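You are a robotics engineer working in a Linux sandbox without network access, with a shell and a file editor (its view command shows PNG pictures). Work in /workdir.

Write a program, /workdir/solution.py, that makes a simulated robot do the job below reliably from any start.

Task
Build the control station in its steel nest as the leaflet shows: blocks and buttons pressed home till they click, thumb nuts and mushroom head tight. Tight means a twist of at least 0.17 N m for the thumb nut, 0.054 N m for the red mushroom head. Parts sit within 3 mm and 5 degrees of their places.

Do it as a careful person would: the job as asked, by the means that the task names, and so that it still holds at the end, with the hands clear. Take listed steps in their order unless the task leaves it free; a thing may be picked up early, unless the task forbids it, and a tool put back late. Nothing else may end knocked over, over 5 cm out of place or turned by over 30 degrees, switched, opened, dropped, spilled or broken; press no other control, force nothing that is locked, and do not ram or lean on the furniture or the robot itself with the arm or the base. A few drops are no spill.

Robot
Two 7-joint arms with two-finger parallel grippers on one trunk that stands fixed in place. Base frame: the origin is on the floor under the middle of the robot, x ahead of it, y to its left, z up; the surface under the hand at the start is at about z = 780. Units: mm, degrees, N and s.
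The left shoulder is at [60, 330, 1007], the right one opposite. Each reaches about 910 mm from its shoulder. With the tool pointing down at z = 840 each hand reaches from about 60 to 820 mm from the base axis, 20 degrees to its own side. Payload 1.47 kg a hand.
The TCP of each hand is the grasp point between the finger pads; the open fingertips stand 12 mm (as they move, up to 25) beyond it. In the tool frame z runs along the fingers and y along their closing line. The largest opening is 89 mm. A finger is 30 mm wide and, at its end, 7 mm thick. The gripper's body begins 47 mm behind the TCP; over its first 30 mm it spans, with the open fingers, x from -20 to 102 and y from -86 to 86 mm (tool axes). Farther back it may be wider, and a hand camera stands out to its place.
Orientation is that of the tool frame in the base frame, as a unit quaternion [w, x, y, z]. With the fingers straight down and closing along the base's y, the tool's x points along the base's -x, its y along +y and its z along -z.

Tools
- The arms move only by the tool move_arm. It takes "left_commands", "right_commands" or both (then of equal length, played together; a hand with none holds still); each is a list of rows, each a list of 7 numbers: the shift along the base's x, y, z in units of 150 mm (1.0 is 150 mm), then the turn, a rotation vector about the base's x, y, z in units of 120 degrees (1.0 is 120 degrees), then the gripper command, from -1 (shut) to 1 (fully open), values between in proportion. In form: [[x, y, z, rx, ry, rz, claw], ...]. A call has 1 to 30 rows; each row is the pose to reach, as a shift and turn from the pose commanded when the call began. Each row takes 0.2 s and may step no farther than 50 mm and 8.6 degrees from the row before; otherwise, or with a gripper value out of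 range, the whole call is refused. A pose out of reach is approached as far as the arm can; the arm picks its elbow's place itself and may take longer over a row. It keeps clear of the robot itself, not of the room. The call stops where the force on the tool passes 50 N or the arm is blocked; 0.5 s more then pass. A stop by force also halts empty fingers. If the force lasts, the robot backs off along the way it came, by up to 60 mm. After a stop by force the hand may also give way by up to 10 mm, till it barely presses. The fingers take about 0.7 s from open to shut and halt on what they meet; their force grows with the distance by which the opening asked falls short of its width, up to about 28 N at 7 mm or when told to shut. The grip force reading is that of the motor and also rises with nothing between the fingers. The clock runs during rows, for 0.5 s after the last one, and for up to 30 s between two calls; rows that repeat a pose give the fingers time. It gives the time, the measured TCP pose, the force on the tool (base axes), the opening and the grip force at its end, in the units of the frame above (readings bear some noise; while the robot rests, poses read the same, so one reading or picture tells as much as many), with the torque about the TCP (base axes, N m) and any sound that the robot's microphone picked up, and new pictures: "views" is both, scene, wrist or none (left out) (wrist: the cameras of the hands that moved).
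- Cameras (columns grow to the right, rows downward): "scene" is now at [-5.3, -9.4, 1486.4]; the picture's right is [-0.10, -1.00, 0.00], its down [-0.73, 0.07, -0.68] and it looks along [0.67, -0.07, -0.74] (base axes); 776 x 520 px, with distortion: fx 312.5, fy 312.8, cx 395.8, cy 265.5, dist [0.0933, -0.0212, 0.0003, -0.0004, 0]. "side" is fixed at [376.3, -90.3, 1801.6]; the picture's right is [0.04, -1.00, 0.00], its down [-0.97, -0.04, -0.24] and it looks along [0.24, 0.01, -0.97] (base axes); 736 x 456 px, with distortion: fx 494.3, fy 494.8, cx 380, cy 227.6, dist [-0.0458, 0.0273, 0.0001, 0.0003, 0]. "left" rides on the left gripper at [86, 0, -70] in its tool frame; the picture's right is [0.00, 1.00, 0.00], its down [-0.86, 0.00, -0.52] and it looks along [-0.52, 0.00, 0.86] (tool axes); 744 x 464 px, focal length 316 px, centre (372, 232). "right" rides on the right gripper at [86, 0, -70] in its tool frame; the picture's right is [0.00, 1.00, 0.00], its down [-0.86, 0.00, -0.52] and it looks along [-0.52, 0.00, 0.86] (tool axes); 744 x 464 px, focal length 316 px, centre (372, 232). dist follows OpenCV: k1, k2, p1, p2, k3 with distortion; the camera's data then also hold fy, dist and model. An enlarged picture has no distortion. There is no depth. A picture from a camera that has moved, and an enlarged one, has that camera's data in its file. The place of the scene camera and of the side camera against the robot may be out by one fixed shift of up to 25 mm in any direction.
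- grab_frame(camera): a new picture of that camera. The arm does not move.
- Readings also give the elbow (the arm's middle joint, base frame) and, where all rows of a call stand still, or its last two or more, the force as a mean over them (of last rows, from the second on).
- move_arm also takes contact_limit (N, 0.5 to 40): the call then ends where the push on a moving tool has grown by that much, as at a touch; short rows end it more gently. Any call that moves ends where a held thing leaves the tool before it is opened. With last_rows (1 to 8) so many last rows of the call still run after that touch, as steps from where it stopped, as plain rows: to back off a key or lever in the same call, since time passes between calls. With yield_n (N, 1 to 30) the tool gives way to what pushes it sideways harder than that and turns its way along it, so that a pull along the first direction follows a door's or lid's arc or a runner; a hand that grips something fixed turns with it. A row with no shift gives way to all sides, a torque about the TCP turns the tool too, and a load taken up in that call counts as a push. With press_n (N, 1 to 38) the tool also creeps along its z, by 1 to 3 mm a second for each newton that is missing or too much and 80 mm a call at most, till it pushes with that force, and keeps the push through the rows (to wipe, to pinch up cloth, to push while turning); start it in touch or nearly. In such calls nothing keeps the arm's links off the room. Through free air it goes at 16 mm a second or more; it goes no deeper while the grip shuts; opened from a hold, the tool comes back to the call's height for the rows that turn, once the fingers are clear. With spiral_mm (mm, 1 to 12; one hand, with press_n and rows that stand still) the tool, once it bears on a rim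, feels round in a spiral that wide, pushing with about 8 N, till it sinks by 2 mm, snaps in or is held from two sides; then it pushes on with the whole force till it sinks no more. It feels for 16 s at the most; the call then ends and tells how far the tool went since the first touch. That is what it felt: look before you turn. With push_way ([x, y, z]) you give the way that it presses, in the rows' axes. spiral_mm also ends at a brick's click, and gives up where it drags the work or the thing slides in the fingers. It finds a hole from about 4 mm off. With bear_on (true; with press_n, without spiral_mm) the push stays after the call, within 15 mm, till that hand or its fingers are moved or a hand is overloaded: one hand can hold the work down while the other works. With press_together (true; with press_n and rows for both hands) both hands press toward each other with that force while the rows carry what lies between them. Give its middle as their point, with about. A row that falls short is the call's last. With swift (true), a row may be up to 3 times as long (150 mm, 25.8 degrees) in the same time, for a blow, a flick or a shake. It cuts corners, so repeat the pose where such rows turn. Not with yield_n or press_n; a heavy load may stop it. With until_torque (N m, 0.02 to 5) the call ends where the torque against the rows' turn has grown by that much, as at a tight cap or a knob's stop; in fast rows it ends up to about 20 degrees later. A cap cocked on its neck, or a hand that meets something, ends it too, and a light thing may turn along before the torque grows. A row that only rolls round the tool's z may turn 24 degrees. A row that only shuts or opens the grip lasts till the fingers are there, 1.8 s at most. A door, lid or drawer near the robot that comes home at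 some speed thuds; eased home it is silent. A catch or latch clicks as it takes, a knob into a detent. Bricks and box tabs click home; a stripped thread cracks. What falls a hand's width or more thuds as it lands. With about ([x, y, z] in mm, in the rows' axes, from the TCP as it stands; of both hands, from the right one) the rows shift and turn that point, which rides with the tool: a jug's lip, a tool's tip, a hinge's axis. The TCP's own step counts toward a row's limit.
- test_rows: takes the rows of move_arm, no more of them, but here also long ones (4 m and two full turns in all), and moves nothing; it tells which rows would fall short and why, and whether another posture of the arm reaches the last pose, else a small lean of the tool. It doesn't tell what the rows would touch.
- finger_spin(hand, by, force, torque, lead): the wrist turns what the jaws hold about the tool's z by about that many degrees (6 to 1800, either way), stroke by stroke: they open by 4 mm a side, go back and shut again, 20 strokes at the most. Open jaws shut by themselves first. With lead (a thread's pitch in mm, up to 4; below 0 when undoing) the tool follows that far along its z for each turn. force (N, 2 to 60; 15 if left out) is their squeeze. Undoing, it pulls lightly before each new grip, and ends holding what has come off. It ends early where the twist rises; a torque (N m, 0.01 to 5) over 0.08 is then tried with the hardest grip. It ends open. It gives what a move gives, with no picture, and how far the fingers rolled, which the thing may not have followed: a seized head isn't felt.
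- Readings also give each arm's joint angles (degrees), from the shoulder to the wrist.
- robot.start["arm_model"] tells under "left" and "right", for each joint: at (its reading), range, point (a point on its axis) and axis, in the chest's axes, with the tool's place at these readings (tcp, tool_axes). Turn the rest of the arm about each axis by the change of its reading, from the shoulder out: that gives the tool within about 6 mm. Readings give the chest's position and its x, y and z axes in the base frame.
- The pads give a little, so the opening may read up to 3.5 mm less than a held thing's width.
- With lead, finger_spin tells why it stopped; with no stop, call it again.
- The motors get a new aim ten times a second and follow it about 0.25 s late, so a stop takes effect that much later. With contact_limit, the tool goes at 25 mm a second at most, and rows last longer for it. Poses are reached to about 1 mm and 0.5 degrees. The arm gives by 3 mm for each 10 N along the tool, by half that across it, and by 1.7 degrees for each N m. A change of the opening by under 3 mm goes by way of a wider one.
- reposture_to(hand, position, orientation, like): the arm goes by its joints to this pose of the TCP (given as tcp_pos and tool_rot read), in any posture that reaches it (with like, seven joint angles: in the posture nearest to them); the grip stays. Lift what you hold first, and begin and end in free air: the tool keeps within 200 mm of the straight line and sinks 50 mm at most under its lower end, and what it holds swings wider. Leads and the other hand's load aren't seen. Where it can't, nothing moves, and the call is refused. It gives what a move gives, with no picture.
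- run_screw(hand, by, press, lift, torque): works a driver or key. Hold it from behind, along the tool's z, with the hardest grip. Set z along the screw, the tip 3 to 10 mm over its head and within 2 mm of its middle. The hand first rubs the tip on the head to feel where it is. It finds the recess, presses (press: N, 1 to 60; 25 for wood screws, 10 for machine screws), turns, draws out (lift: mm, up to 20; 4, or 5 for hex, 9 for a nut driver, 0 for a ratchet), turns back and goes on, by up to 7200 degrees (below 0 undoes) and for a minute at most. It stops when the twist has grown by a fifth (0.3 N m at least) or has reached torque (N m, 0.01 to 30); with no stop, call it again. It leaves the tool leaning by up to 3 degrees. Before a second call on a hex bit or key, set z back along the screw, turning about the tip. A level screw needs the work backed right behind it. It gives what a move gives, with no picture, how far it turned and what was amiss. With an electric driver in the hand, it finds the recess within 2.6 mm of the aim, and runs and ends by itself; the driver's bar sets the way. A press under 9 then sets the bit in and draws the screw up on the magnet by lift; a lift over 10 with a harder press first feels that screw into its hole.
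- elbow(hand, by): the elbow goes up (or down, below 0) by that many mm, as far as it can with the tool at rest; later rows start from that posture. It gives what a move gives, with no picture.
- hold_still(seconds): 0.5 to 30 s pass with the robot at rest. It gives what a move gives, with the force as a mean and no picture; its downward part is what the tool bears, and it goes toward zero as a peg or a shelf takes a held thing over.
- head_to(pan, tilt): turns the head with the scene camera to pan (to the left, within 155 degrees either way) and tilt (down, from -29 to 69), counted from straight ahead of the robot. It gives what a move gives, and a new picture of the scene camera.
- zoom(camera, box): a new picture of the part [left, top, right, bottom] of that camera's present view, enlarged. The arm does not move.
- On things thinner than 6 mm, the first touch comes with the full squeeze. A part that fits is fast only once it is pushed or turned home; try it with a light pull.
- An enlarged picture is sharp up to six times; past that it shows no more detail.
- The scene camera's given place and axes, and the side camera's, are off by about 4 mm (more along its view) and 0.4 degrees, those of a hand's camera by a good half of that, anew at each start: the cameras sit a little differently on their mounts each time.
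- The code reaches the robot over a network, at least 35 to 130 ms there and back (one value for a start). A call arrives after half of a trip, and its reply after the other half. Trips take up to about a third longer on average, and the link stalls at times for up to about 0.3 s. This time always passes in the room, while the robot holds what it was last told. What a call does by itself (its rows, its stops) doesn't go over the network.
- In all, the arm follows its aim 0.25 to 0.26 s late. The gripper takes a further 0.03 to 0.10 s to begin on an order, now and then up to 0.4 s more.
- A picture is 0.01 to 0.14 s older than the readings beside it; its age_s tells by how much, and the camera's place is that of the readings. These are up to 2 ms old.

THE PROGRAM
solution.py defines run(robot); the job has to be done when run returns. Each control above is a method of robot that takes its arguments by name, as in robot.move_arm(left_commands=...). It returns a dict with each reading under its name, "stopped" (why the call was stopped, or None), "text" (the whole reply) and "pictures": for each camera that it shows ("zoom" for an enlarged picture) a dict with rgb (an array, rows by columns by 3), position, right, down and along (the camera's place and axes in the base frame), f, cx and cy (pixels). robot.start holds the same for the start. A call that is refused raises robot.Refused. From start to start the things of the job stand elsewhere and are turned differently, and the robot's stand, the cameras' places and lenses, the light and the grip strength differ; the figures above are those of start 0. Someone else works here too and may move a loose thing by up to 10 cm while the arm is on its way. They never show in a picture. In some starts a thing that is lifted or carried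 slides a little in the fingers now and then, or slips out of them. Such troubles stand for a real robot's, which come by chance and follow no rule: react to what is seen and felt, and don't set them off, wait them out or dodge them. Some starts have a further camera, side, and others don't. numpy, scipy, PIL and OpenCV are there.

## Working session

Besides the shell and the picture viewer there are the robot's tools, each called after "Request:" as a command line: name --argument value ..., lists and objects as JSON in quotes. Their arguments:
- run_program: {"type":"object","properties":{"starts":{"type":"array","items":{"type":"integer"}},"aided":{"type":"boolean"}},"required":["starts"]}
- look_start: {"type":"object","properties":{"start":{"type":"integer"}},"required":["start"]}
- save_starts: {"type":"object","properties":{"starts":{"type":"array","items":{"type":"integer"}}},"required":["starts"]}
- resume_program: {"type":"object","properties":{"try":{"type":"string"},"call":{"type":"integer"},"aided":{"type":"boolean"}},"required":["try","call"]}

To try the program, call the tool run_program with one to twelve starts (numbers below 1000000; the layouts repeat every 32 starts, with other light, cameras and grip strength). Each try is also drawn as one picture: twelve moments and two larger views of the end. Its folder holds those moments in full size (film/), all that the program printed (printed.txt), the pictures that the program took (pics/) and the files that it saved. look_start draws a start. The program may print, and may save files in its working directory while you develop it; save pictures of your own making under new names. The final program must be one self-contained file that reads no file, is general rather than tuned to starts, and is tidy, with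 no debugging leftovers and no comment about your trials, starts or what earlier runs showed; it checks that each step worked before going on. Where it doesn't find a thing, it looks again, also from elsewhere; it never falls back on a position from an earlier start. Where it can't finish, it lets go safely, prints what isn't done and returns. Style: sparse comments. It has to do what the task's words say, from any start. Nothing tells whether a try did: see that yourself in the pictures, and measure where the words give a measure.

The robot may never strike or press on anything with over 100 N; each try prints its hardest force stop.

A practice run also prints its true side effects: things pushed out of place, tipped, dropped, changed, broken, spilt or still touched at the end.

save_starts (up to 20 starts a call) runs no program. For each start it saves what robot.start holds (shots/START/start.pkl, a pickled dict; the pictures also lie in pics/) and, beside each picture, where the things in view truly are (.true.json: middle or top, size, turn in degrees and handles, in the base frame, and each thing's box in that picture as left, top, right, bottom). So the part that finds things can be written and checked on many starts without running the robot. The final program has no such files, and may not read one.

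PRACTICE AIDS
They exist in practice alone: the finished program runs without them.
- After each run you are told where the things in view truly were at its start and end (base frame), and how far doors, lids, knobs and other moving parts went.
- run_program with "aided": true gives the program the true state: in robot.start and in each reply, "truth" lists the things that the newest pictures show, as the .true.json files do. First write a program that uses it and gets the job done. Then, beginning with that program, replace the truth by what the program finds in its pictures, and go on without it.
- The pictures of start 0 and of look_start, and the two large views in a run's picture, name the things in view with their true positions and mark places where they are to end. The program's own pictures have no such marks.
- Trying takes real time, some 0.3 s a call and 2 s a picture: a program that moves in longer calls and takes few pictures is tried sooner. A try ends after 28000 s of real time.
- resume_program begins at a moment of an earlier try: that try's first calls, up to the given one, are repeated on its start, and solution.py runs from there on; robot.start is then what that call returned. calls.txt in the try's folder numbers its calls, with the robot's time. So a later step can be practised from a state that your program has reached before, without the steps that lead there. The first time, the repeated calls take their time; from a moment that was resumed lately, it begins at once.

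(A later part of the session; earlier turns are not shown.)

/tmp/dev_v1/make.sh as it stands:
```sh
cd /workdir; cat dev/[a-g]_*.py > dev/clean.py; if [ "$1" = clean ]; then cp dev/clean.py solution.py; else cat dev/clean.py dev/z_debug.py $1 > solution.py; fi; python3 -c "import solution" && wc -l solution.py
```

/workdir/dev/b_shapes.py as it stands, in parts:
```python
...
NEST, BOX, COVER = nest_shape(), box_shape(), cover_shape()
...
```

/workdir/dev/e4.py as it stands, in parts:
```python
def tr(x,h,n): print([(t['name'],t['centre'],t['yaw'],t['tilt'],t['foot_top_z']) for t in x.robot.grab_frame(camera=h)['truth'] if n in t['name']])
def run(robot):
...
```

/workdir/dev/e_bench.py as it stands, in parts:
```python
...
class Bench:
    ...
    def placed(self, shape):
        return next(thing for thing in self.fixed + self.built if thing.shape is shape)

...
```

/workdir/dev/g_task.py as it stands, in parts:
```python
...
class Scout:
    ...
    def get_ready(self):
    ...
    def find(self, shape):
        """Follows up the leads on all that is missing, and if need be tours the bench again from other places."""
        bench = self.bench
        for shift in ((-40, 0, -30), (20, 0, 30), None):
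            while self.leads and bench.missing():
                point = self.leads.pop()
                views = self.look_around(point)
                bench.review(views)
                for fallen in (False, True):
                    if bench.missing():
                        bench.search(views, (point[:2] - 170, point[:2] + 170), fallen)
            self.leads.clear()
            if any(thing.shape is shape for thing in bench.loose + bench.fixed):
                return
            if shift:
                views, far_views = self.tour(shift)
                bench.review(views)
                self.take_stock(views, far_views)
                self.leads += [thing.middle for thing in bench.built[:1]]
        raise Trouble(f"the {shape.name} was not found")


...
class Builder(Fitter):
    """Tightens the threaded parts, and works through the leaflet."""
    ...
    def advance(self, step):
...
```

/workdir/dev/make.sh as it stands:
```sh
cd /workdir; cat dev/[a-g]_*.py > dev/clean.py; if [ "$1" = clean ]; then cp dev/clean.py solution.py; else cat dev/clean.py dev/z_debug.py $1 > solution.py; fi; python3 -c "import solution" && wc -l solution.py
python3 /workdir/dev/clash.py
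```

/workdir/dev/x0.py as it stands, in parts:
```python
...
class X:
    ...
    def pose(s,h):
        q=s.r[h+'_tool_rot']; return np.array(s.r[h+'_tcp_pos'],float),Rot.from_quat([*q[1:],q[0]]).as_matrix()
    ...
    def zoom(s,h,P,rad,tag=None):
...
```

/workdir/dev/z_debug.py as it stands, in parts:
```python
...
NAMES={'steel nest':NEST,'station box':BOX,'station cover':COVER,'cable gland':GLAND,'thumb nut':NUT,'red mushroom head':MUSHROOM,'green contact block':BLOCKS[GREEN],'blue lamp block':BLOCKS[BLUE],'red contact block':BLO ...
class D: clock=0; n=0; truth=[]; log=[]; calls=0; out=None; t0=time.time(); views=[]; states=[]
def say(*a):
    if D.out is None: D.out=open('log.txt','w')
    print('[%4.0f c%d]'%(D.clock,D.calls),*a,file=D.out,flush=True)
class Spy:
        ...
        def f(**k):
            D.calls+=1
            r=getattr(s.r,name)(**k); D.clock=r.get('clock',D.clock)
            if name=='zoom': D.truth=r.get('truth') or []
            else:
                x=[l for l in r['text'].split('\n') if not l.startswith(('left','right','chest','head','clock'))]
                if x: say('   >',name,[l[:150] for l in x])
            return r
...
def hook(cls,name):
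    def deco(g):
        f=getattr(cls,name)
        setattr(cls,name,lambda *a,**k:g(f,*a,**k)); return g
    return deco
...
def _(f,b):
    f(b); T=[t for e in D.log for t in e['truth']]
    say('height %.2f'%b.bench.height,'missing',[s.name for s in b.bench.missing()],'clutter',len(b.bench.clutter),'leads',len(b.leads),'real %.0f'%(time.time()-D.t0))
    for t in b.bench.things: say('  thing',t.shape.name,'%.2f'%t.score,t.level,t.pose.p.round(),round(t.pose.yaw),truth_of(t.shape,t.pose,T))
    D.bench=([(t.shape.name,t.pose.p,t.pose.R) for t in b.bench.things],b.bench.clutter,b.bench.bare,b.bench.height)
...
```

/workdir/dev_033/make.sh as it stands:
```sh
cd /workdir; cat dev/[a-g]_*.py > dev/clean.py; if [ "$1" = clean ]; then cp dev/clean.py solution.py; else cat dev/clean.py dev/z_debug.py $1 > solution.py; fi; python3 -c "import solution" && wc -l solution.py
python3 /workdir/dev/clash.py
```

```bash
cd /workdir; cat > /tmp/drop.py <<'E'

class Enough(Exception): pass
D.drop=False
@hook(Arm,'send')
def _(f,arm,shifts,aim=None,claws=None,**o):
    if time.time()-D.t0>D.cap: raise Enough()
    if D.drop and arm.held and len(shifts)>6 and not o:
        D.drop=False; k=int(D.rng.integers(0,len(shifts)-2)); say('DROP',arm.held.shape.name,k,len(shifts))
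        f(arm,shifts,aim,np.array([arm.claw]*k+[arm.width+8]*(len(shifts)-k),float))
        r=arm.robot.zoom(camera='scene',box=[0,0,776,520])
        for t in r['truth']:
            if NAMES.get(t['name']) is arm.held.shape: say('LIES',t['name'],np.round(t['centre']),t['foot_top_z'],'tilt',t.get('tilt'),'yaw',t['yaw'])
        arm.claw=0; return f(arm,[[0]*6]*2,arm.aim)
    return f(arm,shifts,aim,claws,**o)
def _build(b):
    b.get_ready(); b.find(NEST); D.rng=np.random.default_rng(int(b.bench.placed(NEST).pose.p[0]*10))
    for step in b.steps:
        D.drop=not step.shape.large or D.rng.random()<0.4
        if not any(t.shape is step.base for t in b.bench.fixed+b.bench.built): continue
        for n in range(7):
            if not step.part:
                try: b.advance(step)
                except Trouble as t:
                    if 'not found' in str(t): break
        step.done=bool(step.part); say('RESULT',step.shape.name,step.done,'real %.0f'%(time.time()-D.t0))
Builder.build=_build; D.cap=3000
E
sh dev/make.sh /tmp/drop.py
```

```text
2065 solution.py
twice: ['run']
undefined: set()
```

Request:
run_program --starts '[42,43,44,45,46]' --aided true

```text
start 42: the program ran to its end; ended at 1634 s after 853 calls; force stops 0; side effects: none; picture: runs/061_start42/film.png
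truly, at the start (base frame, mm): steel nest middle [583.0, 184.0, 789.0], turned -177.0 degrees; station box middle [544.0, 407.0, 817.0], turned -83.0 degrees; cable gland middle [692.0, 431.0, 794.0], turned -98.0 degrees; cable gland middle [790.0, 264.0, 790.0], turned -106.0 degrees; station cover middle [634.0, 417.0, 795.0], turned -83.0 degrees; green contact block middle [702.0, -129.0, 801.0], turned -138.0 degrees; blue lamp block middle [581.0, -107.0, 801.0], turned -84.0 degrees; red contact block middle [780.0, -83.0, 797.0], turned 36.0 degrees; thumb nut middle [468.0, 94.0, 788.0], turned 151.0 degrees; thumb nut middle [652.0, -139.0, 792.0], turned -16.0 degrees; green run button middle [611.0, -276.0, 797.0], turned 118.0 degrees; blue pilot lens middle [606.0, -152.0, 798.0], turned 0.0 degrees; stop actuator middle [702.0, 63.0, 799.0], turned 122.0 degrees; red mushroom head middle [678.0, -236.0, 795.0], turned 0.0 degrees; housing tray middle [612.0, 414.0, 787.0], turned -83.0 degrees; button tray middle [606.0, -152.0, 787.0], turned -90.0 degrees
truly, at the end (base frame, mm): steel nest middle [583.0, 184.0, 789.0], turned -177.0 degrees; station box middle [583.0, 184.0, 823.0], turned -177.0 degrees; cable gland middle [479.0, 178.0, 810.0], turned -177.0 degrees; cable gland middle [687.0, 189.0, 810.0], turned 3.0 degrees; station cover middle [584.0, 183.0, 831.0], turned -177.0 degrees; green contact block middle [625.0, 186.0, 812.0], turned -177.0 degrees; blue lamp block middle [583.0, 184.0, 812.0], turned -177.0 degrees; red contact block middle [812.0, -29.0, 790.0], turned -108.0 degrees; thumb nut middle [663.0, 188.0, 856.0], turned 86.0 degrees; thumb nut middle [503.0, 179.0, 856.0], turned 117.0 degrees; green run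 button middle [559.0, -146.0, 797.0], turned 81.0 degrees; blue pilot lens middle [606.0, -152.0, 798.0], turned 10.0 degrees; stop actuator middle [704.0, 59.0, 799.0], turned 121.0 degrees; red mushroom head middle [678.0, -236.0, 795.0], turned 0.0 degrees; button tray middle [606.0, -152.0, 787.0], turned -90.0 degrees; target sheet middle [824.0, 166.0, 780.0]
 in empty_hands
    self.lose(self.let_go(arm))
              ~~~~~~~~~~~^^^^^
  File "solution.py", line 1524, in let_go
    arm.grip(arm.width + play)
    ~~~~~~~~^^^^^^^^^^^^^^^^^^
  File "solution.py", line 938, in grip
    self.send([[0] * 6] * 2, self.aim)
    ~~~~~~~~~^^^^^^^^^^^^^^^^^^^^^^^^^
  File "solution.py", line 1937, in <lambda>
    setattr(cls,name,lambda *a,**k:g(f,*a,**k)); return g
                                   ~^^^^^^^^^^
  File "solution.py", line 2045, in _
    if time.time()-D.t0>D.cap: raise Enough()
                               ^^^^^^^^^^^^^^
<run_path>.Enough

start 43: the program ran to its end; ended at 1606 s after 851 calls; force stops 0; side effects: none; picture: runs/061_start43/film.png
truly, at the start (base frame, mm): steel nest middle [434.0, 127.0, 789.0], turned 66.0 degrees; station box middle [490.0, 415.0, 817.0], turned -90.0 degrees; cable gland middle [653.0, 407.0, 794.0], turned 2.0 degrees; cable gland middle [743.0, 40.0, 790.0], turned 38.0 degrees; station cover middle [580.0, 415.0, 795.0], turned -90.0 degrees; green contact block middle [509.0, -109.0, 801.0], turned 161.0 degrees; blue lamp block middle [640.0, -90.0, 801.0], turned -68.0 degrees; red contact block middle [659.0, 96.0, 797.0], turned -144.0 degrees; thumb nut middle [601.0, 221.0, 788.0], turned 60.0 degrees; thumb nut middle [648.0, 152.0, 788.0], turned 124.0 degrees; green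 run button middle [558.0, -240.0, 797.0], turned 0.0 degrees; blue pilot lens middle [662.0, 36.0, 794.0], turned 76.0 degrees; stop actuator middle [585.0, 59.0, 799.0], turned 76.0 degrees; red mushroom head middle [465.0, -185.0, 795.0], turned 117.0 degrees; button tray middle [558.0, -155.0, 787.0], turned -90.0 degrees; orange wooden block middle [478.0, -375.0, 802.0], turned -8.0 degrees
truly, at the end (base frame, mm): steel nest middle [434.0, 127.0, 789.0], turned 66.0 degrees; station box middle [434.0, 126.0, 823.0], turned 66.0 degrees; cable gland middle [393.0, 30.0, 810.0], turned -114.0 degrees; cable gland middle [476.0, 222.0, 810.0], turned 66.0 degrees; station cover middle [435.0, 125.0, 831.0], turned 66.0 degrees; green contact block middle [417.0, 88.0, 812.0], turned 66.0 degrees; blue lamp block middle [434.0, 126.0, 812.0], turned -114.0 degrees; red contact block middle [635.0, 98.0, 790.0], turned 173.0 degrees; thumb nut middle [466.0, 200.0, 850.0], turned -144.0 degrees; thumb nut middle [402.0, 53.0, 856.0], turned 136.0 degrees; green run button middle [283.0, -12.0, 794.0], turned -151.0 degrees; blue pilot lens middle [730.0, -68.0, 794.0], turned 61.0 degrees; stop actuator middle [520.0, 49.0, 799.0], turned 76.0 degrees; red mushroom head middle [465.0, -185.0, 795.0], turned 117.0 degrees; white wooden block middle [542.0, -373.0, 802.0], turned 4.0 degrees; green wooden block middle [555.0, -424.0, 802.0], turned -5.0 degrees
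k)
    ~^^^^^^^^^^^^^^^^
  File "solution.py", line 916, in move
    if not self.play(poses + poses[-1:]):
           ~~~~~~~~~^^^^^^^^^^^^^^^^^^^^
  File "solution.py", line 908, in play
    self.send(shifts, poses[len(shifts) - 1], **options)
    ~~~~~~~~~^^^^^^^^^^^^^^^^^^^^^^^^^^^^^^^^^^^^^^^^^^^
  File "solution.py", line 1937, in <lambda>
    setattr(cls,name,lambda *a,**k:g(f,*a,**k)); return g
                                   ~^^^^^^^^^^
  File "solution.py", line 2045, in _
    if time.time()-D.t0>D.cap: raise Enough()
                               ^^^^^^^^^^^^^^
<run_path>.Enough

start 44: the program ran to its end; ended at 1706 s after 794 calls; force stops 0; side effects: cs gland0 is still touched; picture: runs/061_start44/film.png
truly, at the start (base frame, mm): steel nest middle [458.0, 70.0, 789.0], turned -2.0 degrees; station box middle [488.0, 401.0, 817.0], turned -86.0 degrees; cable gland middle [643.0, 403.0, 794.0], turned -46.0 degrees; cable gland middle [674.0, 159.0, 790.0], turned 153.0 degrees; station cover middle [411.0, 367.0, 791.0], turned -86.0 degrees; green contact block middle [678.0, 88.0, 797.0], turned 158.0 degrees; blue lamp block middle [583.0, -117.0, 801.0], turned -89.0 degrees; red contact block middle [493.0, -106.0, 801.0], turned -116.0 degrees; thumb nut middle [428.0, 213.0, 788.0], turned 52.0 degrees; thumb nut middle [735.0, -76.0, 788.0], turned 81.0 degrees; green run button middle [632.0, -232.0, 797.0], turned -162.0 degrees; blue pilot lens middle [428.0, -78.0, 796.0], turned 22.0 degrees; stop actuator middle [609.0, 21.0, 799.0], turned -77.0 degrees; red mushroom head middle [497.0, -196.0, 795.0], turned -164.0 degrees; button tray middle [558.0, -155.0, 787.0], turned -90.0 degrees; orange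 wooden block middle [469.0, -358.0, 802.0], turned -16.0 degrees
truly, at the end (base frame, mm): steel nest middle [458.0, 70.0, 789.0], turned -2.0 degrees; station box middle [458.0, 69.0, 823.0], turned -3.0 degrees; cable gland middle [354.0, 72.0, 833.0], turned 177.0 degrees; cable gland middle [563.0, 64.0, 810.0], turned -3.0 degrees; station cover middle [411.0, 367.0, 791.0], turned -86.0 degrees; green contact block middle [656.0, 53.0, 790.0], turned -29.0 degrees; blue lamp block middle [458.0, 69.0, 812.0], turned 177.0 degrees; red contact block middle [509.0, 4.0, 798.0], turned -92.0 degrees; thumb nut middle [428.0, 213.0, 788.0], turned 52.0 degrees; thumb nut middle [735.0, -76.0, 788.0], turned 81.0 degrees; green run button middle [632.0, -232.0, 797.0], turned -162.0 degrees; blue pilot lens middle [428.0, -78.0, 796.0], turned 22.0 degrees; stop actuator middle [580.0, 190.0, 799.0], turned -77.0 degrees; red mushroom head middle [497.0, -196.0, 795.0], turned -163.0 degrees; yellow wooden block middle [455.0, -427.0, 802.0], turned -5.0 degrees; button tray middle [558.0, -155.0, 787.0], turned -90.0 degrees
truly, parts that move: green test key slides from 0 (shut) to 2 (open) mm: -0 at the start, -0 to -0 on the way, -0 at the end; rear probe pin slides from 0 (shut) to 2 (open) mm: -0 at the start, -0 to -0 on the way, -0 at the end; front probe pin slides from 0 (shut) to 2 (open) mm: -0 at the start, -0 to -0 on the way, -0 at the end; tester power switch turns from -18 (shut) to 18 (open) degrees: -18 at the start, -18 to -18 on the way, -18 at the end
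in k else '  press',force,o0,'->',o(),'F',arm.force,'w',arm.width)
            ~^^^^^^^^^^^^^^^^^^
  File "solution.py", line 934, in press
    self.send([[*slide, 0, 0, 0, 0]] * rows, press_n=force, push_way=[0, 0, -1])
    ~~~~~~~~~^^^^^^^^^^^^^^^^^^^^^^^^^^^^^^^^^^^^^^^^^^^^^^^^^^^^^^^^^^^^^^^^^^^
  File "solution.py", line 1937, in <lambda>
    setattr(cls,name,lambda *a,**k:g(f,*a,**k)); return g
                                   ~^^^^^^^^^^
  File "solution.py", line 2045, in _
    if time.time()-D.t0>D.cap: raise Enough()
                               ^^^^^^^^^^^^^^
<run_path>.Enough

start 45: the program ran to its end; ended at 1596 s after 804 calls; force stops 0; side effects: none; picture: runs/061_start45/film.png
truly, at the start (base frame, mm): steel nest middle [505.0, -10.0, 789.0], turned -16.0 degrees; station box middle [490.0, 265.0, 817.0], turned -90.0 degrees; cable gland middle [649.0, 305.0, 794.0], turned 99.0 degrees; cable gland middle [706.0, 176.0, 790.0], turned -153.0 degrees; station cover middle [580.0, 265.0, 795.0], turned -90.0 degrees; green contact block middle [439.0, -128.0, 797.0], turned -170.0 degrees; blue lamp block middle [467.0, -389.0, 801.0], turned -116.0 degrees; red contact block middle [473.0, -325.0, 801.0], turned 57.0 degrees; thumb nut middle [665.0, 68.0, 788.0], turned -168.0 degrees; thumb nut middle [667.0, -49.0, 788.0], turned -83.0 degrees; green run button middle [499.0, -271.0, 797.0], turned 91.0 degrees; blue pilot lens middle [710.0, -154.0, 794.0], turned -103.0 degrees; stop actuator middle [748.0, -20.0, 799.0], turned 110.0 degrees; red mushroom head middle [594.0, -366.0, 795.0], turned 90.0 degrees; button tray middle [558.0, -305.0, 787.0], turned -90.0 degrees; housing tray middle [558.0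, 265.0, 787.0], turned -90.0 degrees
truly, at the end (base frame, mm): steel nest middle [505.0, -10.0, 789.0], turned -16.0 degrees; station box middle [506.0, -10.0, 823.0], turned -16.0 degrees; cable gland middle [649.0, 305.0, 794.0], turned 99.0 degrees; cable gland middle [706.0, 176.0, 790.0], turned -153.0 degrees; station cover middle [580.0, 265.0, 795.0], turned -90.0 degrees; green contact block middle [468.0, -3.0, 812.0], turned -106.0 degrees; blue lamp block middle [506.0, -10.0, 813.0], turned 164.0 degrees; red contact block middle [546.0, -22.0, 812.0], turned -16.0 degrees; thumb nut middle [665.0, 68.0, 788.0], turned -168.0 degrees; thumb nut middle [667.0, -49.0, 788.0], turned -83.0 degrees; green run button middle [520.0, -268.0, 798.0], turned 102.0 degrees; blue pilot lens middle [710.0, -154.0, 794.0], turned -103.0 degrees; stop actuator middle [748.0, -20.0, 799.0], turned 110.0 degrees; red mushroom head middle [594.0, -366.0, 795.0], turned 90.0 degrees; button tray middle [558.0, -305.0, 787.0], turned -90.0 degrees; target sheet middle [774.0, 16.0, 780.0]
truly, parts that move: rear probe pin slides from 0 (shut) to 2 (open) mm: -0 at the start, -0 to -0 on the way, -0 at the end; front probe pin slides from 0 (shut) to 2 (open) mm: -0 at the start, -0 to -0 on the way, -0 at the end
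k)
    ~^^^^^^^^^^^^^^^^
  File "solution.py", line 916, in move
    if not self.play(poses + poses[-1:]):
           ~~~~~~~~~^^^^^^^^^^^^^^^^^^^^
  File "solution.py", line 908, in play
    self.send(shifts, poses[len(shifts) - 1], **options)
    ~~~~~~~~~^^^^^^^^^^^^^^^^^^^^^^^^^^^^^^^^^^^^^^^^^^^
  File "solution.py", line 1937, in <lambda>
    setattr(cls,name,lambda *a,**k:g(f,*a,**k)); return g
                                   ~^^^^^^^^^^
  File "solution.py", line 2045, in _
    if time.time()-D.t0>D.cap: raise Enough()
                               ^^^^^^^^^^^^^^
<run_path>.Enough

start 46: the program ran to its end; ended at 1597 s after 768 calls; force stops 0; side effects: cs gland1 is still touched; picture: runs/061_start46/film.png
truly, at the start (base frame, mm): steel nest middle [563.0, 130.0, 789.0], turned -90.0 degrees; station box middle [490.0, 415.0, 817.0], turned -90.0 degrees; cable gland middle [649.0, 422.0, 794.0], turned -139.0 degrees; cable gland middle [429.0, 239.0, 790.0], turned 50.0 degrees; station cover middle [580.0, 415.0, 795.0], turned -90.0 degrees; green contact block middle [414.0, -122.0, 797.0], turned 20.0 degrees; blue lamp block middle [571.0, -121.0, 801.0], turned -133.0 degrees; red contact block middle [484.0, -107.0, 801.0], turned -157.0 degrees; thumb nut middle [461.0, 96.0, 788.0], turned 124.0 degrees; thumb nut middle [665.0, 214.0, 788.0], turned -101.0 degrees; green run button middle [617.0, -223.0, 797.0], turned 100.0 degrees; blue pilot lens middle [646.0, 122.0, 794.0], turned 148.0 degrees; stop actuator middle [696.0, 138.0, 799.0], turned -93.0 degrees; red mushroom head middle [656.0, -152.0, 796.0], turned 54.0 degrees; button tray middle [558.0, -155.0, 787.0], turned -90.0 degrees; housing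 tray middle [558.0, 415.0, 787.0], turned -90.0 degrees
truly, at the end (base frame, mm): steel nest middle [563.0, 130.0, 789.0], turned -90.0 degrees; station box middle [563.0, 130.0, 823.0], turned -90.0 degrees; cable gland middle [562.0, 26.0, 810.0], turned -90.0 degrees; cable gland middle [139.0, 152.0, 756.0], turned -107.0 degrees; station cover middle [580.0, 415.0, 795.0], turned -90.0 degrees; green contact block middle [642.0, -76.0, 794.0], turned 46.0 degrees; blue lamp block middle [563.0, 130.0, 812.0], turned -90.0 degrees; red contact block middle [563.0, 88.0, 812.0], turned 90.0 degrees; thumb nut middle [460.0, 96.0, 788.0], turned 125.0 degrees; thumb nut middle [665.0, 214.0, 788.0], turned -101.0 degrees; green run button middle [617.0, -223.0, 797.0], turned 100.0 degrees; blue pilot lens middle [646.0, 122.0, 794.0], turned 148.0 degrees; stop actuator middle [696.0, 138.0, 799.0], turned -93.0 degrees; red mushroom head middle [656.0, -152.0, 796.0], turned 54.0 degrees; button tray middle [558.0, -155.0, 787.0], turned -90.0 degrees; orange wooden block middle [441.0, -387.0, 802.0], turned -11.0 degrees
truly, parts that move: green test key slides from 0 (shut) to 2 (open) mm: -0 at the start, -0 to -0 on the way, -0 at the end; rear probe pin slides from 0 (shut) to 2 (open) mm: -0 at the start, -0 to -0 on the way, -0 at the end; front probe pin slides from 0 (shut) to 2 (open) mm: -0 at the start, -0 to -0 on the way, -0 at the end; pendant enabling bar slides from 0 (shut) to 2 (open) mm: -0 at the start, -0 to -0 on the way, -0 at the end
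k)
    ~^^^^^^^^^^^^^^^^
  File "solution.py", line 916, in move
    if not self.play(poses + poses[-1:]):
           ~~~~~~~~~^^^^^^^^^^^^^^^^^^^^
  File "solution.py", line 908, in play
    self.send(shifts, poses[len(shifts) - 1], **options)
    ~~~~~~~~~^^^^^^^^^^^^^^^^^^^^^^^^^^^^^^^^^^^^^^^^^^^
  File "solution.py", line 1937, in <lambda>
    setattr(cls,name,lambda *a,**k:g(f,*a,**k)); return g
                                   ~^^^^^^^^^^
  File "solution.py", line 2045, in _
    if time.time()-D.t0>D.cap: raise Enough()
                               ^^^^^^^^^^^^^^
<run_path>.Enough
```

```bash
cd /workdir; sh dev/make.sh clean >/dev/null; for s in 42 43 44 45 46; do echo == $s; grep "LIES\|RESULT\|TROUBLE\|found\|PLAN.*relay" runs/061_start$s/log.txt | sed 's/ real [0-9]*//; s/^\[ *[0-9]* c\([0-9]*\)\] */\1 /; s/  */ /g; s/ contact//; s/err xy//' | cut -c1-125; done
```

```text
== 42
99 LIES station box [569. 290. 836.] [797.0, 875.0] tilt 3 yaw -155.0
100 TROUBLE it slipped out of the fingers
110 found box 0.60 [571. 289. 800.]  [ 0.7 -0.7] foot -0.1 yaw -0.0 tilt 1.9/3
129 RESULT box True
138 LIES green block [ 697. -123. 801.] [784.0, 819.0] tilt 0 yaw -140.0
139 TROUBLE it slipped out of the fingers
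153 TROUBLE the robot refused: it found no way there; nothing moved
231 found green block 0.78 [ 697. -123. 784.]  [-0.1 0.2] foot -0.4 yaw 0.9 tilt 0.0/0
254 RESULT green block True
263 LIES blue lamp block [ 580. -100. 801.] [784.0, 819.0] tilt 0 yaw -91.0
264 TROUBLE it slipped out of the fingers
288 found blue lamp block 0.71 [ 580. -100. 784.]  [-0.5 0.3] foot -0.4 yaw 0.1 tilt 0.0/0
309 RESULT blue lamp block True
309 PLAN red block [780. -83. 780.] relay to [610. 60. 780.] right cost 4.0 w 32 op 44 [ 0. 0. 16.] lean 22
322 LIES red block [812. -29. 790.] [780.0, 800.0] tilt 90 yaw -108.0
323 TROUBLE it slipped out of the fingers
336 found red block 0.57 [507. 140. 808.]  [-305.3 168.3] foot -7.3 yaw 21.0 tilt 177.4/90
336 PLAN thumb nut [468. 94. 780.] relay to [530. 60. 780.] right cost 0.4 w 24 op 36 [0. 0. 5.] lean 0
352 TROUBLE no hand can get hold of it
611 TROUBLE the red block was not found
611 RESULT red block False
623 LIES cable gland [693. 423. 794.] [784.0, 804.0] tilt 0 yaw -101.0
623 LIES cable gland [790. 264. 790.] [780.0, 800.0] tilt 0 yaw -106.0
624 TROUBLE it slipped out of the fingers
644 found gland 0.80 [693. 423. 784.]  [ 0. -0.2] foot -0.4 yaw -0.1 tilt 0.0/0
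670 RESULT gland True
679 PLAN gland [791. 264. 780.] relay to [620. 60. 780.] left cost 20.2 w 32 op 44 [ 0. 0. 11.5] lean 12
689 LIES cable gland [478. 179. 810.] [799.0, 820.0] tilt 3 yaw -177.0
689 LIES cable gland [652. 18. 790.] [780.0, 800.0] tilt 0 yaw -83.0
690 TROUBLE it slipped out of the fingers
701 found gland 0.79 [652. 18. 780.]  [-0.2 0.1] foot -0.4 yaw 0.6 tilt 0.0/0
701 found stop actuator 0.77 [704. 59. 780.]  [0.3 0.5] foot -0.4 yaw 0.0 tilt 0.0/0
732 RESULT gland True
741 found red block 0.89 [807. -13. 790.]  [-0. -0.3] foot -0.4 yaw 57.9 tilt 90.0/90
760 RESULT cover True
769 LIES thumb nut [617. 114. 788.] [780.0, 796.0] tilt 0 yaw 8.0
769 LIES thumb nut [ 652. -139. 792.] [784.0, 800.0] tilt 0 yaw -16.0
770 TROUBLE it slipped out of the fingers
780 found thumb nut 0.86 [617. 114. 780.]  [-0.1 -0.2] foot -0.4 yaw 0.0 tilt 0.0/0
798 RESULT thumb nut True
809 LIES thumb nut [663. 188. 856.] [848.0, 864.0] tilt 0 yaw 86.0
809 LIES thumb nut [548. 111. 788.] [780.0, 796.0] tilt 0 yaw 38.0
810 TROUBLE it slipped out of the fingers
821 found thumb nut 0.87 [548. 111. 780.]  [ 0.4 -0.1] foot -0.4 yaw 0.0 tilt 0.0/0
842 RESULT thumb nut True
842 PLAN run button [ 611. -275. 784.] relay to [610. 60. 780.] right cost 1.3 w 29 op 41 [ 8. 0. 13.5] lean 0
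852 LIES green run button [ 559. -146. 797.] [784.0, 810.0] tilt 0 yaw 81.0
853 TROUBLE it slipped out of the fingers
== 43
113 RESULT box True
122 LIES green block [ 509. -113. 801.] [784.0, 819.0] tilt 0 yaw 157.0
123 TROUBLE it slipped out of the fingers
145 found green block 0.83 [ 509. -113. 784.]  [0. 0.2] foot -0.1 yaw -0.1 tilt 0.0/0
166 RESULT green block True
177 LIES blue lamp block [480. 48. 797.] [780.0, 815.0] tilt 0 yaw -90.0
178 TROUBLE it slipped out of the fingers
190 found blue lamp block 0.57 [480. 48. 780.]  [-0.1 -0.5] foot -0.1 yaw 0.6 tilt 0.0/0
212 RESULT blue lamp block True
222 LIES red block [635. 98. 790.] [780.0, 800.0] tilt 90 yaw 173.0
223 TROUBLE it slipped out of the fingers
243 found red block 0.71 [619. 105. 790.]  [-0.1 -0.4] foot -0.1 yaw -2.3 tilt 90.0/90
243 PLAN thumb nut [647. 153. 780.] relay to [570. 150. 780.] left cost 0.4 w 24 op 36 [0. 0. 5.] lean 0
255 PLAN stop actuator [585. 58. 780.] relay to [520. 50. 780.] left cost 0.0 w 29 op 41 [ 0. 0. 13.5] lean 0
268 PLAN pilot lens [662. 36. 780.] relay to [730. -70. 780.] right cost 1.5 w 29 op 41 [ 0. 0. 13.5] lean 12
284 TROUBLE no hand can get hold of it
294 found red block 0.67 [619. 105. 790.]  [ 0.1 -0.3] foot -0.1 yaw 19.5 tilt 90.0/90
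294 TROUBLE no hand can get hold of it
304 found red block 0.69 [619. 105. 790.]  [ 0.1 -0.3] foot -0.1 yaw 28.2 tilt 90.0/90
304 TROUBLE no hand can get hold of it
304 RESULT red block False
314 found red block 0.66 [619. 105. 790.]  [ 0.1 -0.3] foot -0.1 yaw -2.5 tilt 90.0/90
324 LIES cable gland [643. 407. 794.] [784.0, 804.0] tilt 0 yaw 3.0
324 LIES cable gland [743. 40. 790.] [780.0, 800.0] tilt 0 yaw 38.0
325 TROUBLE it slipped out of the fingers
336 found gland 0.45 [352. 68. 794.]  [-382. 24.6] foot -1.4 yaw -60.8 tilt 85.5/0
360 RESULT gland True
360 TROUBLE no hand can get hold of it
450 found gland 0.65 [643. 407. 784.]  [ 0.1 -0.5] foot -0.1 yaw -0.2 tilt 0.0/0
464 LIES cable gland [640. 406. 794.] [784.0, 804.0] tilt 0 yaw 3.0
464 LIES cable gland [476. 223. 810.] [799.0, 820.0] tilt 3 yaw 66.0
465 TROUBLE it slipped out of the fingers
486 found gland 0.69 [640. 406. 784.]  [ 0.3 -0.1] foot -0.2 yaw -0.5 tilt 0.0/0
506 RESULT gland True
527 RESULT cover True
536 LIES thumb nut [548. 169. 788.] [780.0, 796.0] tilt 180 yaw -152.0
536 LIES thumb nut [569. 150. 788.] [780.0, 796.0] tilt 0 yaw 128.0
537 TROUBLE it slipped out of the fingers
547 found thumb nut 0.54 [548. 169. 777.]  [-0.6 -0.5] foot -3.6 yaw 0.0 tilt 2.2/180
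566 RESULT thumb nut True
587 RESULT thumb nut True
597 LIES green run button [283. -12. 794.] [777.0, 812.0] tilt 91 yaw -151.0
598 TROUBLE it slipped out of the fingers
609 found run button 0.49 [289. -23. 794.]  [0.4 0.2] foot 2.9 yaw 0.0 tilt 90.0/91
609 TROUBLE no hand can get hold of it
== 44
111 RESULT box True
122 LIES green block [645. 89. 797.] [780.0, 815.0] tilt 0 yaw 137.0
123 TROUBLE it slipped out of the fingers
144 found green block 0.83 [645. 89. 780.]  [0.4 0.3] foot -0.3 yaw -0.4 tilt 0.0/0
154 TROUBLE it slipped out of the fingers
164 found green block 0.73 [674. 56. 790.]  [0.6 0. ] foot -0.3 yaw 14.0 tilt 90.0/90
164 PLAN stop actuator [609. 21. 780.] relay to [580. 190. 780.] left cost 0.3 w 29 op 41 [ 0. 0. 13.5] lean 0
176 TROUBLE no hand can get hold of it
185 found green block 0.70 [674. 56. 790.]  [0.5 0.1] foot -0.3 yaw 61.3 tilt 90.0/90
185 TROUBLE no hand can get hold of it
195 found green block 0.69 [674. 56. 790.]  [0.7 0.2] foot -0.3 yaw 52.4 tilt 90.0/90
195 TROUBLE no hand can get hold of it
205 found green block 0.71 [674. 56. 790.]  [0.6 0.1] foot -0.3 yaw 24.7 tilt 90.0/90
205 TROUBLE no hand can get hold of it
205 RESULT green block False
215 found green block 0.68 [674. 57. 790.]  [0.5 0.4] foot -0.2 yaw -85.2 tilt 90.0/90
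229 LIES blue lamp block [519. -42. 801.] [784.0, 819.0] tilt 0 yaw -58.0
230 TROUBLE it slipped out of the fingers
242 found blue lamp block 0.72 [520. -43. 784.]  [ 1. -0.6] foot -0.3 yaw 1.2 tilt 0.0/0
263 RESULT blue lamp block True
274 LIES red block [509. 4. 798.] [780.0, 817.0] tilt 90 yaw -92.0
275 TROUBLE it slipped out of the fingers
299 found red block 0.54 [527. 3. 798.]  [0.9 0.2] foot 3.1 yaw 27.8 tilt 95.0/90
299 TROUBLE no hand can get hold of it
310 found red block 0.62 [475. 108. 811.]  [-32.6 104.5] foot -4.3 yaw -3.4 tilt 176.8/90
310 TROUBLE no hand can get hold of it
612 TROUBLE the red block was not found
612 RESULT red block False
622 LIES cable gland [643. 403. 794.] [784.0, 804.0] tilt 0 yaw -46.0
622 LIES cable gland [620. 145. 790.] [780.0, 800.0] tilt 180 yaw -45.0
623 TROUBLE it slipped out of the fingers
634 found gland 0.77 [620. 145. 780.]  [-0.2 -0.1] foot -0.3 yaw -0.2 tilt 0.0/180
644 found red block 0.44 [562. 65. 796.]  [53.2 43.1] foot -0.3 yaw -88.1 tilt 90.0/90
664 RESULT gland True
675 LIES cable gland [642. 404. 794.] [784.0, 804.0] tilt 0 yaw -46.0
675 LIES cable gland [563. 64. 810.] [799.0, 820.0] tilt 177 yaw -3.0
676 TROUBLE it slipped out of the fingers
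686 found gland 0.50 [540. 106. 791.]  [-32.5 43.1] foot -24.3 yaw -10.8 tilt 90.8/177
686 TROUBLE no hand can get hold of it
775 found gland 0.72 [642. 404. 784.]  [ 0. -0.4] foot -0.3 yaw 0.4 tilt 0.0/0
== 45
111 RESULT box True
120 LIES green block [428. -4. 837.] [819.0, 855.0] tilt 2 yaw 180.0
121 TROUBLE it slipped out of the fingers
392 TROUBLE the green block was not found
392 RESULT green block False
401 LIES blue lamp block [ 483. -208. 794.] [784.0, 804.0] tilt 90 yaw -93.0
402 TROUBLE it slipped out of the fingers
543 found blue lamp block 0.73 [ 486. -226. 794.]  [ 0.1 -0.2] foot 0.2 yaw 69.0 tilt 90.0/90
563 PLAN blue lamp block [ 486. -225. 794.] relay to [ 400. -110. 780.] right cost 14.5 w 22 op 29 [-4.3 0. 11.7] lean 32
610 RESULT blue lamp block True
632 LIES red block [ 499. -302. 794.] [784.0, 804.0] tilt 90 yaw 10.0
633 TROUBLE it slipped out of the fingers
653 found red block 0.66 [ 516. -298. 794.]  [0.1 0.8] foot 0.2 yaw 7.7 tilt 90.0/90
653 found run button 0.61 [ 507. -273. 795.]  [-1.7 0.1] foot 7.3 yaw 0.0 tilt 71.9/63
653 PLAN red block [ 516. -298. 794.] relay to [ 360. -300. 780.] left cost 16.8 w 32 op 39 [-5.2 0. 12.4] lean 24
657 TROUBLE it needs another grip
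657 PLAN red block [ 515. -298. 794.] relay to [ 360. -300. 780.] right cost 16.4 w 32 op 39 [-4.3 0. 11.7] lean 32
756 TROUBLE it does not go in
759 TROUBLE the spot is taken
795 RESULT red block True
== 46
111 RESULT box True
120 LIES green block [642. -76. 794.] [784.0, 804.0] tilt 90 yaw 8.0
121 TROUBLE it slipped out of the fingers
391 TROUBLE the green block was not found
391 RESULT green block False
402 LIES blue lamp block [ 570. -122. 801.] [784.0, 819.0] tilt 0 yaw -142.0
403 TROUBLE it slipped out of the fingers
426 found blue lamp block 0.67 [ 569. -122. 784.]  [-0.7 -0.3] foot -0.2 yaw 0.2 tilt 0.0/0
426 found green block 0.66 [630. -88. 794.]  [0.4 0.3] foot -0.2 yaw -42.0 tilt 90.0/90
446 RESULT blue lamp block True
456 LIES red block [ 475. -123. 794.] [784.0, 804.0] tilt 90 yaw 173.0
457 TROUBLE it slipped out of the fingers
480 found red block 0.69 [ 492. -123. 794.]  [-0.1 0.3] foot -0.2 yaw -59.3 tilt 90.0/90
480 PLAN red block [ 492. -123. 794.] relay to [ 360. -120. 780.] left cost 13.7 w 32 op 39 [-5.2 0. 12.4] lean 24
519 RESULT red block True
529 LIES cable gland [649. 422. 794.] [784.0, 804.0] tilt 0 yaw -139.0
529 LIES cable gland [495. 87. 790.] [780.0, 800.0] tilt 0 yaw -115.0
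530 TROUBLE it slipped out of the fingers
541 found gland 0.65 [495. 87. 780.]  [-0.4 0.4] foot -0.2 yaw -0.4 tilt 0.0/0
567 RESULT gland True
577 LIES cable gland [562. 26. 810.] [799.0, 820.0] tilt 3 yaw -90.0
577 LIES cable gland [139. 152. 756.] [740.0, 772.0] tilt 90 yaw 30.0
578 TROUBLE it slipped out of the fingers
589 found gland 0.50 [589. 63. 798.]  [16.9 36.3] foot -18.4 yaw 8.6 tilt 91.1/3
589 TROUBLE no hand can get hold of it
599 found gland 0.48 [542. 207. 795.]  [ -9.7 181.1] foot -19.0 yaw 100.2 tilt 81.4/3
599 TROUBLE no hand can get hold of it
609 found gland 0.43 [548. 50. 796.]  [-15.9 14.6] foot -19.2 yaw -12.2 tilt 90.0/3
609 TROUBLE no hand can get hold of it
700 found gland 0.46 [856. 61. 780.]  [293.8 34.6] foot -19.2 yaw 112.0 tilt 0.0/3
700 TROUBLE no hand can get hold of it
```

```bash
cd /workdir; awk -F'[c\\]]' '{n=$2+0} n>=144 && n<=156' runs/061_start44/log.txt | cut -c1-230; grep -n "^15[2-4]" runs/061_start44/calls.txt | cut -c1-250; sed -n 1,250p dev/b_shapes.py
```

```text
[ 250 c144] search (False,) {} 3s views [50, 53] missing []
[ 250 c144]    found green contact block 0.83 [645.  89. 780.] err xy [0.4 0.3] foot -0.3 yaw -0.4 tilt 0.0/0
[ 250 c144] PLAN green contact block [645.  89. 780.] direct left cost 1.5 w 20 op 32 [ 0.  0. 16.] lean 0 real 360
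[ 258 c146]   went left [646.  89. 877.] -133 [17 37  8 80 -5 63 72] aside 13 [571.  69.  77.]
[ 258 c147]   confirm #54 green contact block sc 0.92 [645.   89.2 779.7] err xy [0.  0.2] foot -0.3 yaw 0.1 tilt 0.0/0
[ 260 c149]   settle 2 [0.5 1.1 0.2] [ 0.  -0.1  0.1]
[ 262 c150]   feel False [-0.6 -0.3  0.1] F [ 0.1  0.1 -0.2]
[ 264 c152]   load #55 green contact block sc 0.92 [645.2  88.9 779.8] err xy [ 0.1 -0.1] foot -0.2 yaw 0.0 tilt 0.0/0
[ 265 c153]   feel False [-0.6 -1.1 -0.3] F [0.  0.6 0.6]
[ 268 c154]    > move_arm ['stopped in row 9 (left hand): the held thing left the tool; the commanded pose is now the measured one']
[ 268 c154] TROUBLE it slipped out of the fingers
[ 273 c156]   went left [ 509.  107. 1023.] -86 [ 17   4  10 102  -1  73 121] aside 3 [499. 121.  83.]
152:152 263.7 s zoom
153:153 265.4 s move_arm
154:154 268.1 s move_arm


# ---------------------------------------------------------------- shapes

RED, GREEN, BLUE, YELLOW, BRASS, BLACK, STEEL, PALE, SLATE, WOOD, PLAIN = range(11)
LYING = np.array([[0.0, 0, 1], [1, 0, 0], [0, 1, 0]])


def spaced(low, high, step):
    count = max(1, int(round((high - low) / step)))
    return low + (np.arange(count) + 0.5) * (high - low) / count


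def rim(radius, step):
    a = spaced(0, 2 * np.pi, min(step / max(radius, 1), 0.5))
    return np.c_[np.cos(a), np.sin(a), 0 * a]


class Shape:
    """A union of convex solids, with sample points along its edges and on its coloured faces."""

    def __init__(self, name, step=2.0, symmetry=1):
        self.name, self.step, self.symmetry = name, step, symmetry
        self.solids, self.cones, self.marks = [], [], set()
        self.edges, self.skin = np.zeros((0, 6)), np.zeros((0, 7))

    def add_edges(self, points, tangents):
        self.edges = np.r_[self.edges, np.c_[points, np.broadcast_to(tangents, points.shape)]]

    def add_skin(self, points, normals, colour):
        rows = np.c_[points, np.broadcast_to(normals, points.shape), np.full(len(points), colour)]
        self.skin = np.r_[self.skin, rows]

    def line(self, a, b):
        a, b = vec(*a), vec(*b)
        length = np.linalg.norm(b - a)
        if length > 3:
            self.add_edges(a + np.outer(spaced(1, length - 1, self.step), unit(b - a)), unit(b - a))

    def rectangle(self, xs, ys, z):
        for i in (0, 1):
            self.line((xs[0], ys[i], z), (xs[1], ys[i], z))
            self.line((xs[i], ys[0], z), (xs[i], ys[1], z))

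    def circle(self, x, y, z, radius, axes=np.eye(3)):
        out = rim(radius, min(self.step, 3))
        self.add_edges((out * radius + (x, y, z)) @ axes.T, np.cross(UP, out) @ axes.T)

    def slab(self, xs, ys, zs, colour, bevel=0.25, outline=True):
        low, high = np.sort([xs, ys, zs]).T.astype(float)
        self.solids.append(np.c_[np.r_[np.eye(3), -np.eye(3)], np.r_[high, -low]])
        for axis, (side, level) in product(range(3), ((-1, low), (1, high))):
            ticks = [[level[k]] if k == axis else spaced(low[k], high[k], self.step) for k in range(3)]
            self.add_skin(vec(*product(*ticks)), side * np.eye(3)[axis], colour)
        if outline:
            xs, ys, zs = zip(low + bevel, high - bevel)
            for z in zs:
                self.rectangle(xs, ys, z)
            for x, y in product(xs, ys):
                self.line((x, y, zs[0]), (x, y, zs[1]))

    def cone(self, zs, radii, colour, at=(0, 0), rings=(0, 1), axes=np.eye(3)):
        slope, foot = (radii[0] - radii[-1]) / (zs[1] - zs[0]), vec(*at, zs[0])
        sides = unit(rim(1, np.pi / 12) + slope * UP)
        offsets = sides @ foot + 0.99 * radii[0] / np.hypot(1, slope)
        self.solids.append(np.c_[np.r_[sides, [UP, -UP]] @ axes.T, np.r_[offsets, zs[1], -zs[0]]])
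        self.cones.append((foot, zs[1] - zs[0], radii[0], slope, axes))
        for z in spaced(*zs, self.step):
            radius = np.interp(z, zs, (radii[0], radii[-1]))
            out = rim(radius, self.step)
            self.add_skin((out * radius + (*at, z)) @ axes.T, unit(out + slope * UP) @ axes.T, colour)
        for end, radius in ((0, radii[0]), (1, radii[-1])):
            for r in spaced(0, radius, self.step):
                self.add_skin((rim(r, self.step) * r + (*at, zs[end])) @ axes.T, (2 * end - 1) * axes[:, 2], colour)
            if end in rings:
                self.circle(*at, zs[end], radius, axes)

    def paint(self, z, inside, colour):
        x, y, height = self.skin[:, :3].T
        self.skin[(abs(height - z) < 0.3) & inside(x, y), 6] = colour
        self.marks.add(colour)

    def spot(self, x0, y0, z, radius, colour=PLAIN):
        self.paint(z, lambda x, y: np.hypot(x - x0, y - y0) < radius, colour)
        self.circle(x0, y0, z, radius)

    def label(self, xs, ys, z, colour):
        self.paint(z, lambda x, y: (xs[0] < x) & (x < xs[1]) & (ys[0] < y) & (y < ys[1]), colour)
        self.rectangle(xs, ys, z)

    def finish(self, key, sides=()):
        """Key is the colour that sets it off; sides are the other ways it can come to rest."""
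        self.key = key
        self.skin = self.skin[~self.hides(self.skin[:, :3] + 0.6 * self.skin[:, 3:6], None)]
        self.cloud = np.r_[self.skin[:, :3], self.edges[:, :3]]
        self.low, self.high = self.cloud.min(0), self.cloud.max(0)
        self.middle, self.radius = (self.low + self.high) / 2, np.linalg.norm(self.high - self.low) / 2
        self.corners = vec(*product(*zip(self.low, self.high)))
        self.large, self.rests = self.radius > 50, [np.eye(3)] + [rot(side) for side in sides]
        return self

    def resting(self, turn):
        """Its pose when turned so and set down with its middle over the origin."""
        pose = Pose(-turn @ self.middle, turn)
        return pose.raised(-pose(self.cloud)[:, 2].min())

    def hides(self, points, eye):
        """Which points are hidden from the eye by the solids, or with no eye, lie inside them."""
        hidden = np.zeros(len(points), bool)
        rays = None if eye is None else unit(eye - points)
        for planes in self.solids:
            room = planes[:, 3] - 0.45 - points @ planes[:, :3].T
            if eye is None:
                hidden |= (room > 0).all(1)
                continue
            rate = rays @ planes[:, :3].T + 1e-9
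            leave = np.where(rate > 0, room / rate, 1e9).min(1)
            hidden |= leave > np.where(rate < 0, room / rate, 0).max(1).clip(0)
        return hidden

    def outline(self, eye):
        """The edge samples together with the contours of the cones as seen from the eye."""
        found = [self.edges]
        for foot, height, radius, slope, axes in self.cones:
            e = eye @ axes - foot
            cosine = (radius - slope * e[2]) / max(np.hypot(e[0], e[1]), 1e-6)
            for side in (-1, 1) if abs(cosine) < 1 else ():
                out = about_z(bearing(e) + side * np.degrees(np.arccos(cosine)))[:, 0]
                along = UP - slope * out
                points = foot + radius * out + np.outer(spaced(0, height, self.step), along)
                found.append(np.c_[points @ axes.T, np.tile(axes @ unit(along), (len(points), 1))])
        return np.hsplit(np.vstack(found), 2)


PLACES = {GREEN: -42, BLUE: 0, RED: 42}
BLOCK_LENGTHS = {GREEN: 27, BLUE: 22, RED: 32}
STUDS = (-80, 80)
ON_SIDE, ON_END, OTHER_END, ON_HEAD = (90, 0, 0), (0, 90, 0), (0, -90, 0), (180, 0, 0)


def nest_shape():
    s = Shape("nest", 4)
    s.slab((-115, 115), (-50, 50), (0, 10), STEEL, outline=False)
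    for side in (-1, 1):
        s.slab((-115, 115), (31 * side, 50 * side), (10, 18), STEEL, outline=False)
        s.slab((98 * side, 115 * side), (-31, 31), (10, 18), STEEL, outline=False)
    s.rectangle((-114.8, 114.8), (-49.8, 49.8), 17.8)
    s.rectangle((-115, 115), (-50, 50), 0.3)
    s.paint(18, lambda x, y: (abs(x) < 50) & (y < -33), PLAIN)
    s.label((55, 105), (-46, -34), 18, RED)
    s.label((-105, -55), (-46, -34), 18, GREEN)
    return s.finish(STEEL)


def tray_shape(name, colour, holders=()):
    s = Shape(name, 4, symmetry=1 if holders else 2)
    s.slab((-137, 137), (-114.5, 114.5), (0, 4), colour, outline=False)
    for side in (-1, 1):
        s.slab((-140, 140), (114.5 * side, 117.5 * side), (0, 14), colour, outline=False)
        s.slab((137 * side, 140 * side), (-114.5, 114.5), (0, 14), colour, outline=False)
        for inset in (0.2, 2.8):
            s.line((-125, (117.5 - inset) * side, 13.7), (125, (117.5 - inset) * side, 13.7))
            s.line(((140 - inset) * side, -102, 13.7), ((140 - inset) * side, 102, 13.7))
    for at, radius in product(holders, (11.7, 15.6)):
        s.circle(*at, 10, radius)
    return s.finish(colour)


def box_shape():
    s = Shape("box", 3)
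    s.slab((-95, 95), (-28, 28), (0, 4), PALE, outline=False)
    for side in (-1, 1):
        s.slab((-95, 95), (25 * side, 28 * side), (4, 30), PALE, outline=False)
        s.slab((92 * side, 95 * side), (-7.5, 7.5), (4, 13), PALE, outline=False)
        for y, z in ((27.8, 29.8), (25.1, 29.9), (27.8, 0.3)):
            s.line((-92, y * side, z), (92, y * side, z))
        for half in (-1, 1):
            s.slab((92 * side, 95 * side), (7.5 * half, 25 * half), (4, 30), PALE, outline=False)
            for x, z in ((94.8, 29.8), (92.1, 29.9), (94.8, 0.3)):
                s.line((x * side, 10 * half, z), (x * side, 25 * half, z))
        s.cone((4, 29.5), (5.4,), PALE, at=(80 * side, 0), rings=(1,))
        s.cone((29.5, 64), (3,), PLAIN, at=(80 * side, 0), rings=())
        s.cone((64, 66), (3, 2), PLAIN, at=(80 * side, 0), rings=(1,))
    for colour, x in PLACES.items():
        half = BLOCK_LENGTHS[colour] / 2
        for side in (-1, 1):
            s.slab((x + 10.5 * side, x + 13.4 * side), (-half - 3.4, half + 3.4), (4, 11), colour, outline=False)
            s.slab((x - 10.5, x + 10.5), ((half + 0.5) * side, (half + 3.4) * side), (4, 11), colour, outline=False)
        s.rectangle((x - 13.4, x + 13.4), (-half - 3.4, half + 3.4), 11)
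        s.marks.add(colour)
    return s.finish(PALE)


def cover_shape():
    s = Shape("cover", 3)
    s.slab((-95, 95), (-28, 28), (0, 22), YELLOW, bevel=0.4)
    s.skin[s.skin[:, 1] < -27.9, 6] = PLAIN
    for colour, x in PLACES.items():
        s.spot(x, 0, 22, 18.3, colour)
        s.spot(x, 0, 22, 12)
    for x in STUDS:
        s.spot(x, 0, 22, 3.25)
    return s.finish(YELLOW)


def block_shape(name, colour):
    s, half = Shape(name, symmetry=2), BLOCK_LENGTHS[colour] / 2
    s.slab((-10, 10), (-half, half), (0, 23.5), BLACK)
    s.slab((-10, 10), (-half, half), (23.5, 32), colour)
    s.slab((-3.4, 3.4), (-3.4, 3.4), (32, 35), BLACK)
    for side in (-1, 1):
        s.cone((32, 33), (2.2,), PLAIN, at=(0, side * (half - 4.3)), rings=(1,))
    return s.finish(colour, (ON_SIDE, ON_END, ON_HEAD))


def gland_shape():
    s = Shape("gland")
    s.slab((-16, -13.2), (-10, 10), (0, 20), BLACK)
    s.slab((-13.2, -9.15), (-7, 7), (3, 17), BLACK)
    s.slab((-9.15, 6.3), (-10, 10), (0, 20), BLACK)
    s.cone((6.3, 11.8), (8.5,), STEEL, at=(0, 10), rings=(), axes=LYING)
    s.cone((11.8, 16), (8.5, 6.1), STEEL, at=(0, 10), rings=(1,), axes=LYING)
    return s.finish(BLACK, (ON_END, OTHER_END))


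def nut_shape():
    s = Shape("thumb nut", symmetry=0)
    s.cone((0, 4), (7,), BRASS, rings=())
    s.cone((4, 16), (12.05,), BRASS)
    s.spot(0, 0, 16, 3.3)
    return s.finish(BRASS, (ON_SIDE, ON_HEAD))


def button_shape(name, key, *tiers):
    s = Shape(name, symmetry=0)
    s.cone((0, 10), (11,), BLACK, rings=())
    for zs, radii, colour, rings in tiers:
        s.cone(zs, radii, colour, rings=rings)
    return s.finish(key, (ON_SIDE, ON_HEAD))


def mushroom_shape():
    s = Shape("mushroom head", symmetry=0)
    s.cone((0, 8.3), (9,), RED, rings=())
    s.cone((8.3, 18.2), (19.9,), RED)
    s.cone((18.2, 22), (19, 6), RED, rings=())
    return s.finish(RED, (ON_SIDE, ON_HEAD))


@lru_cache(None)
```

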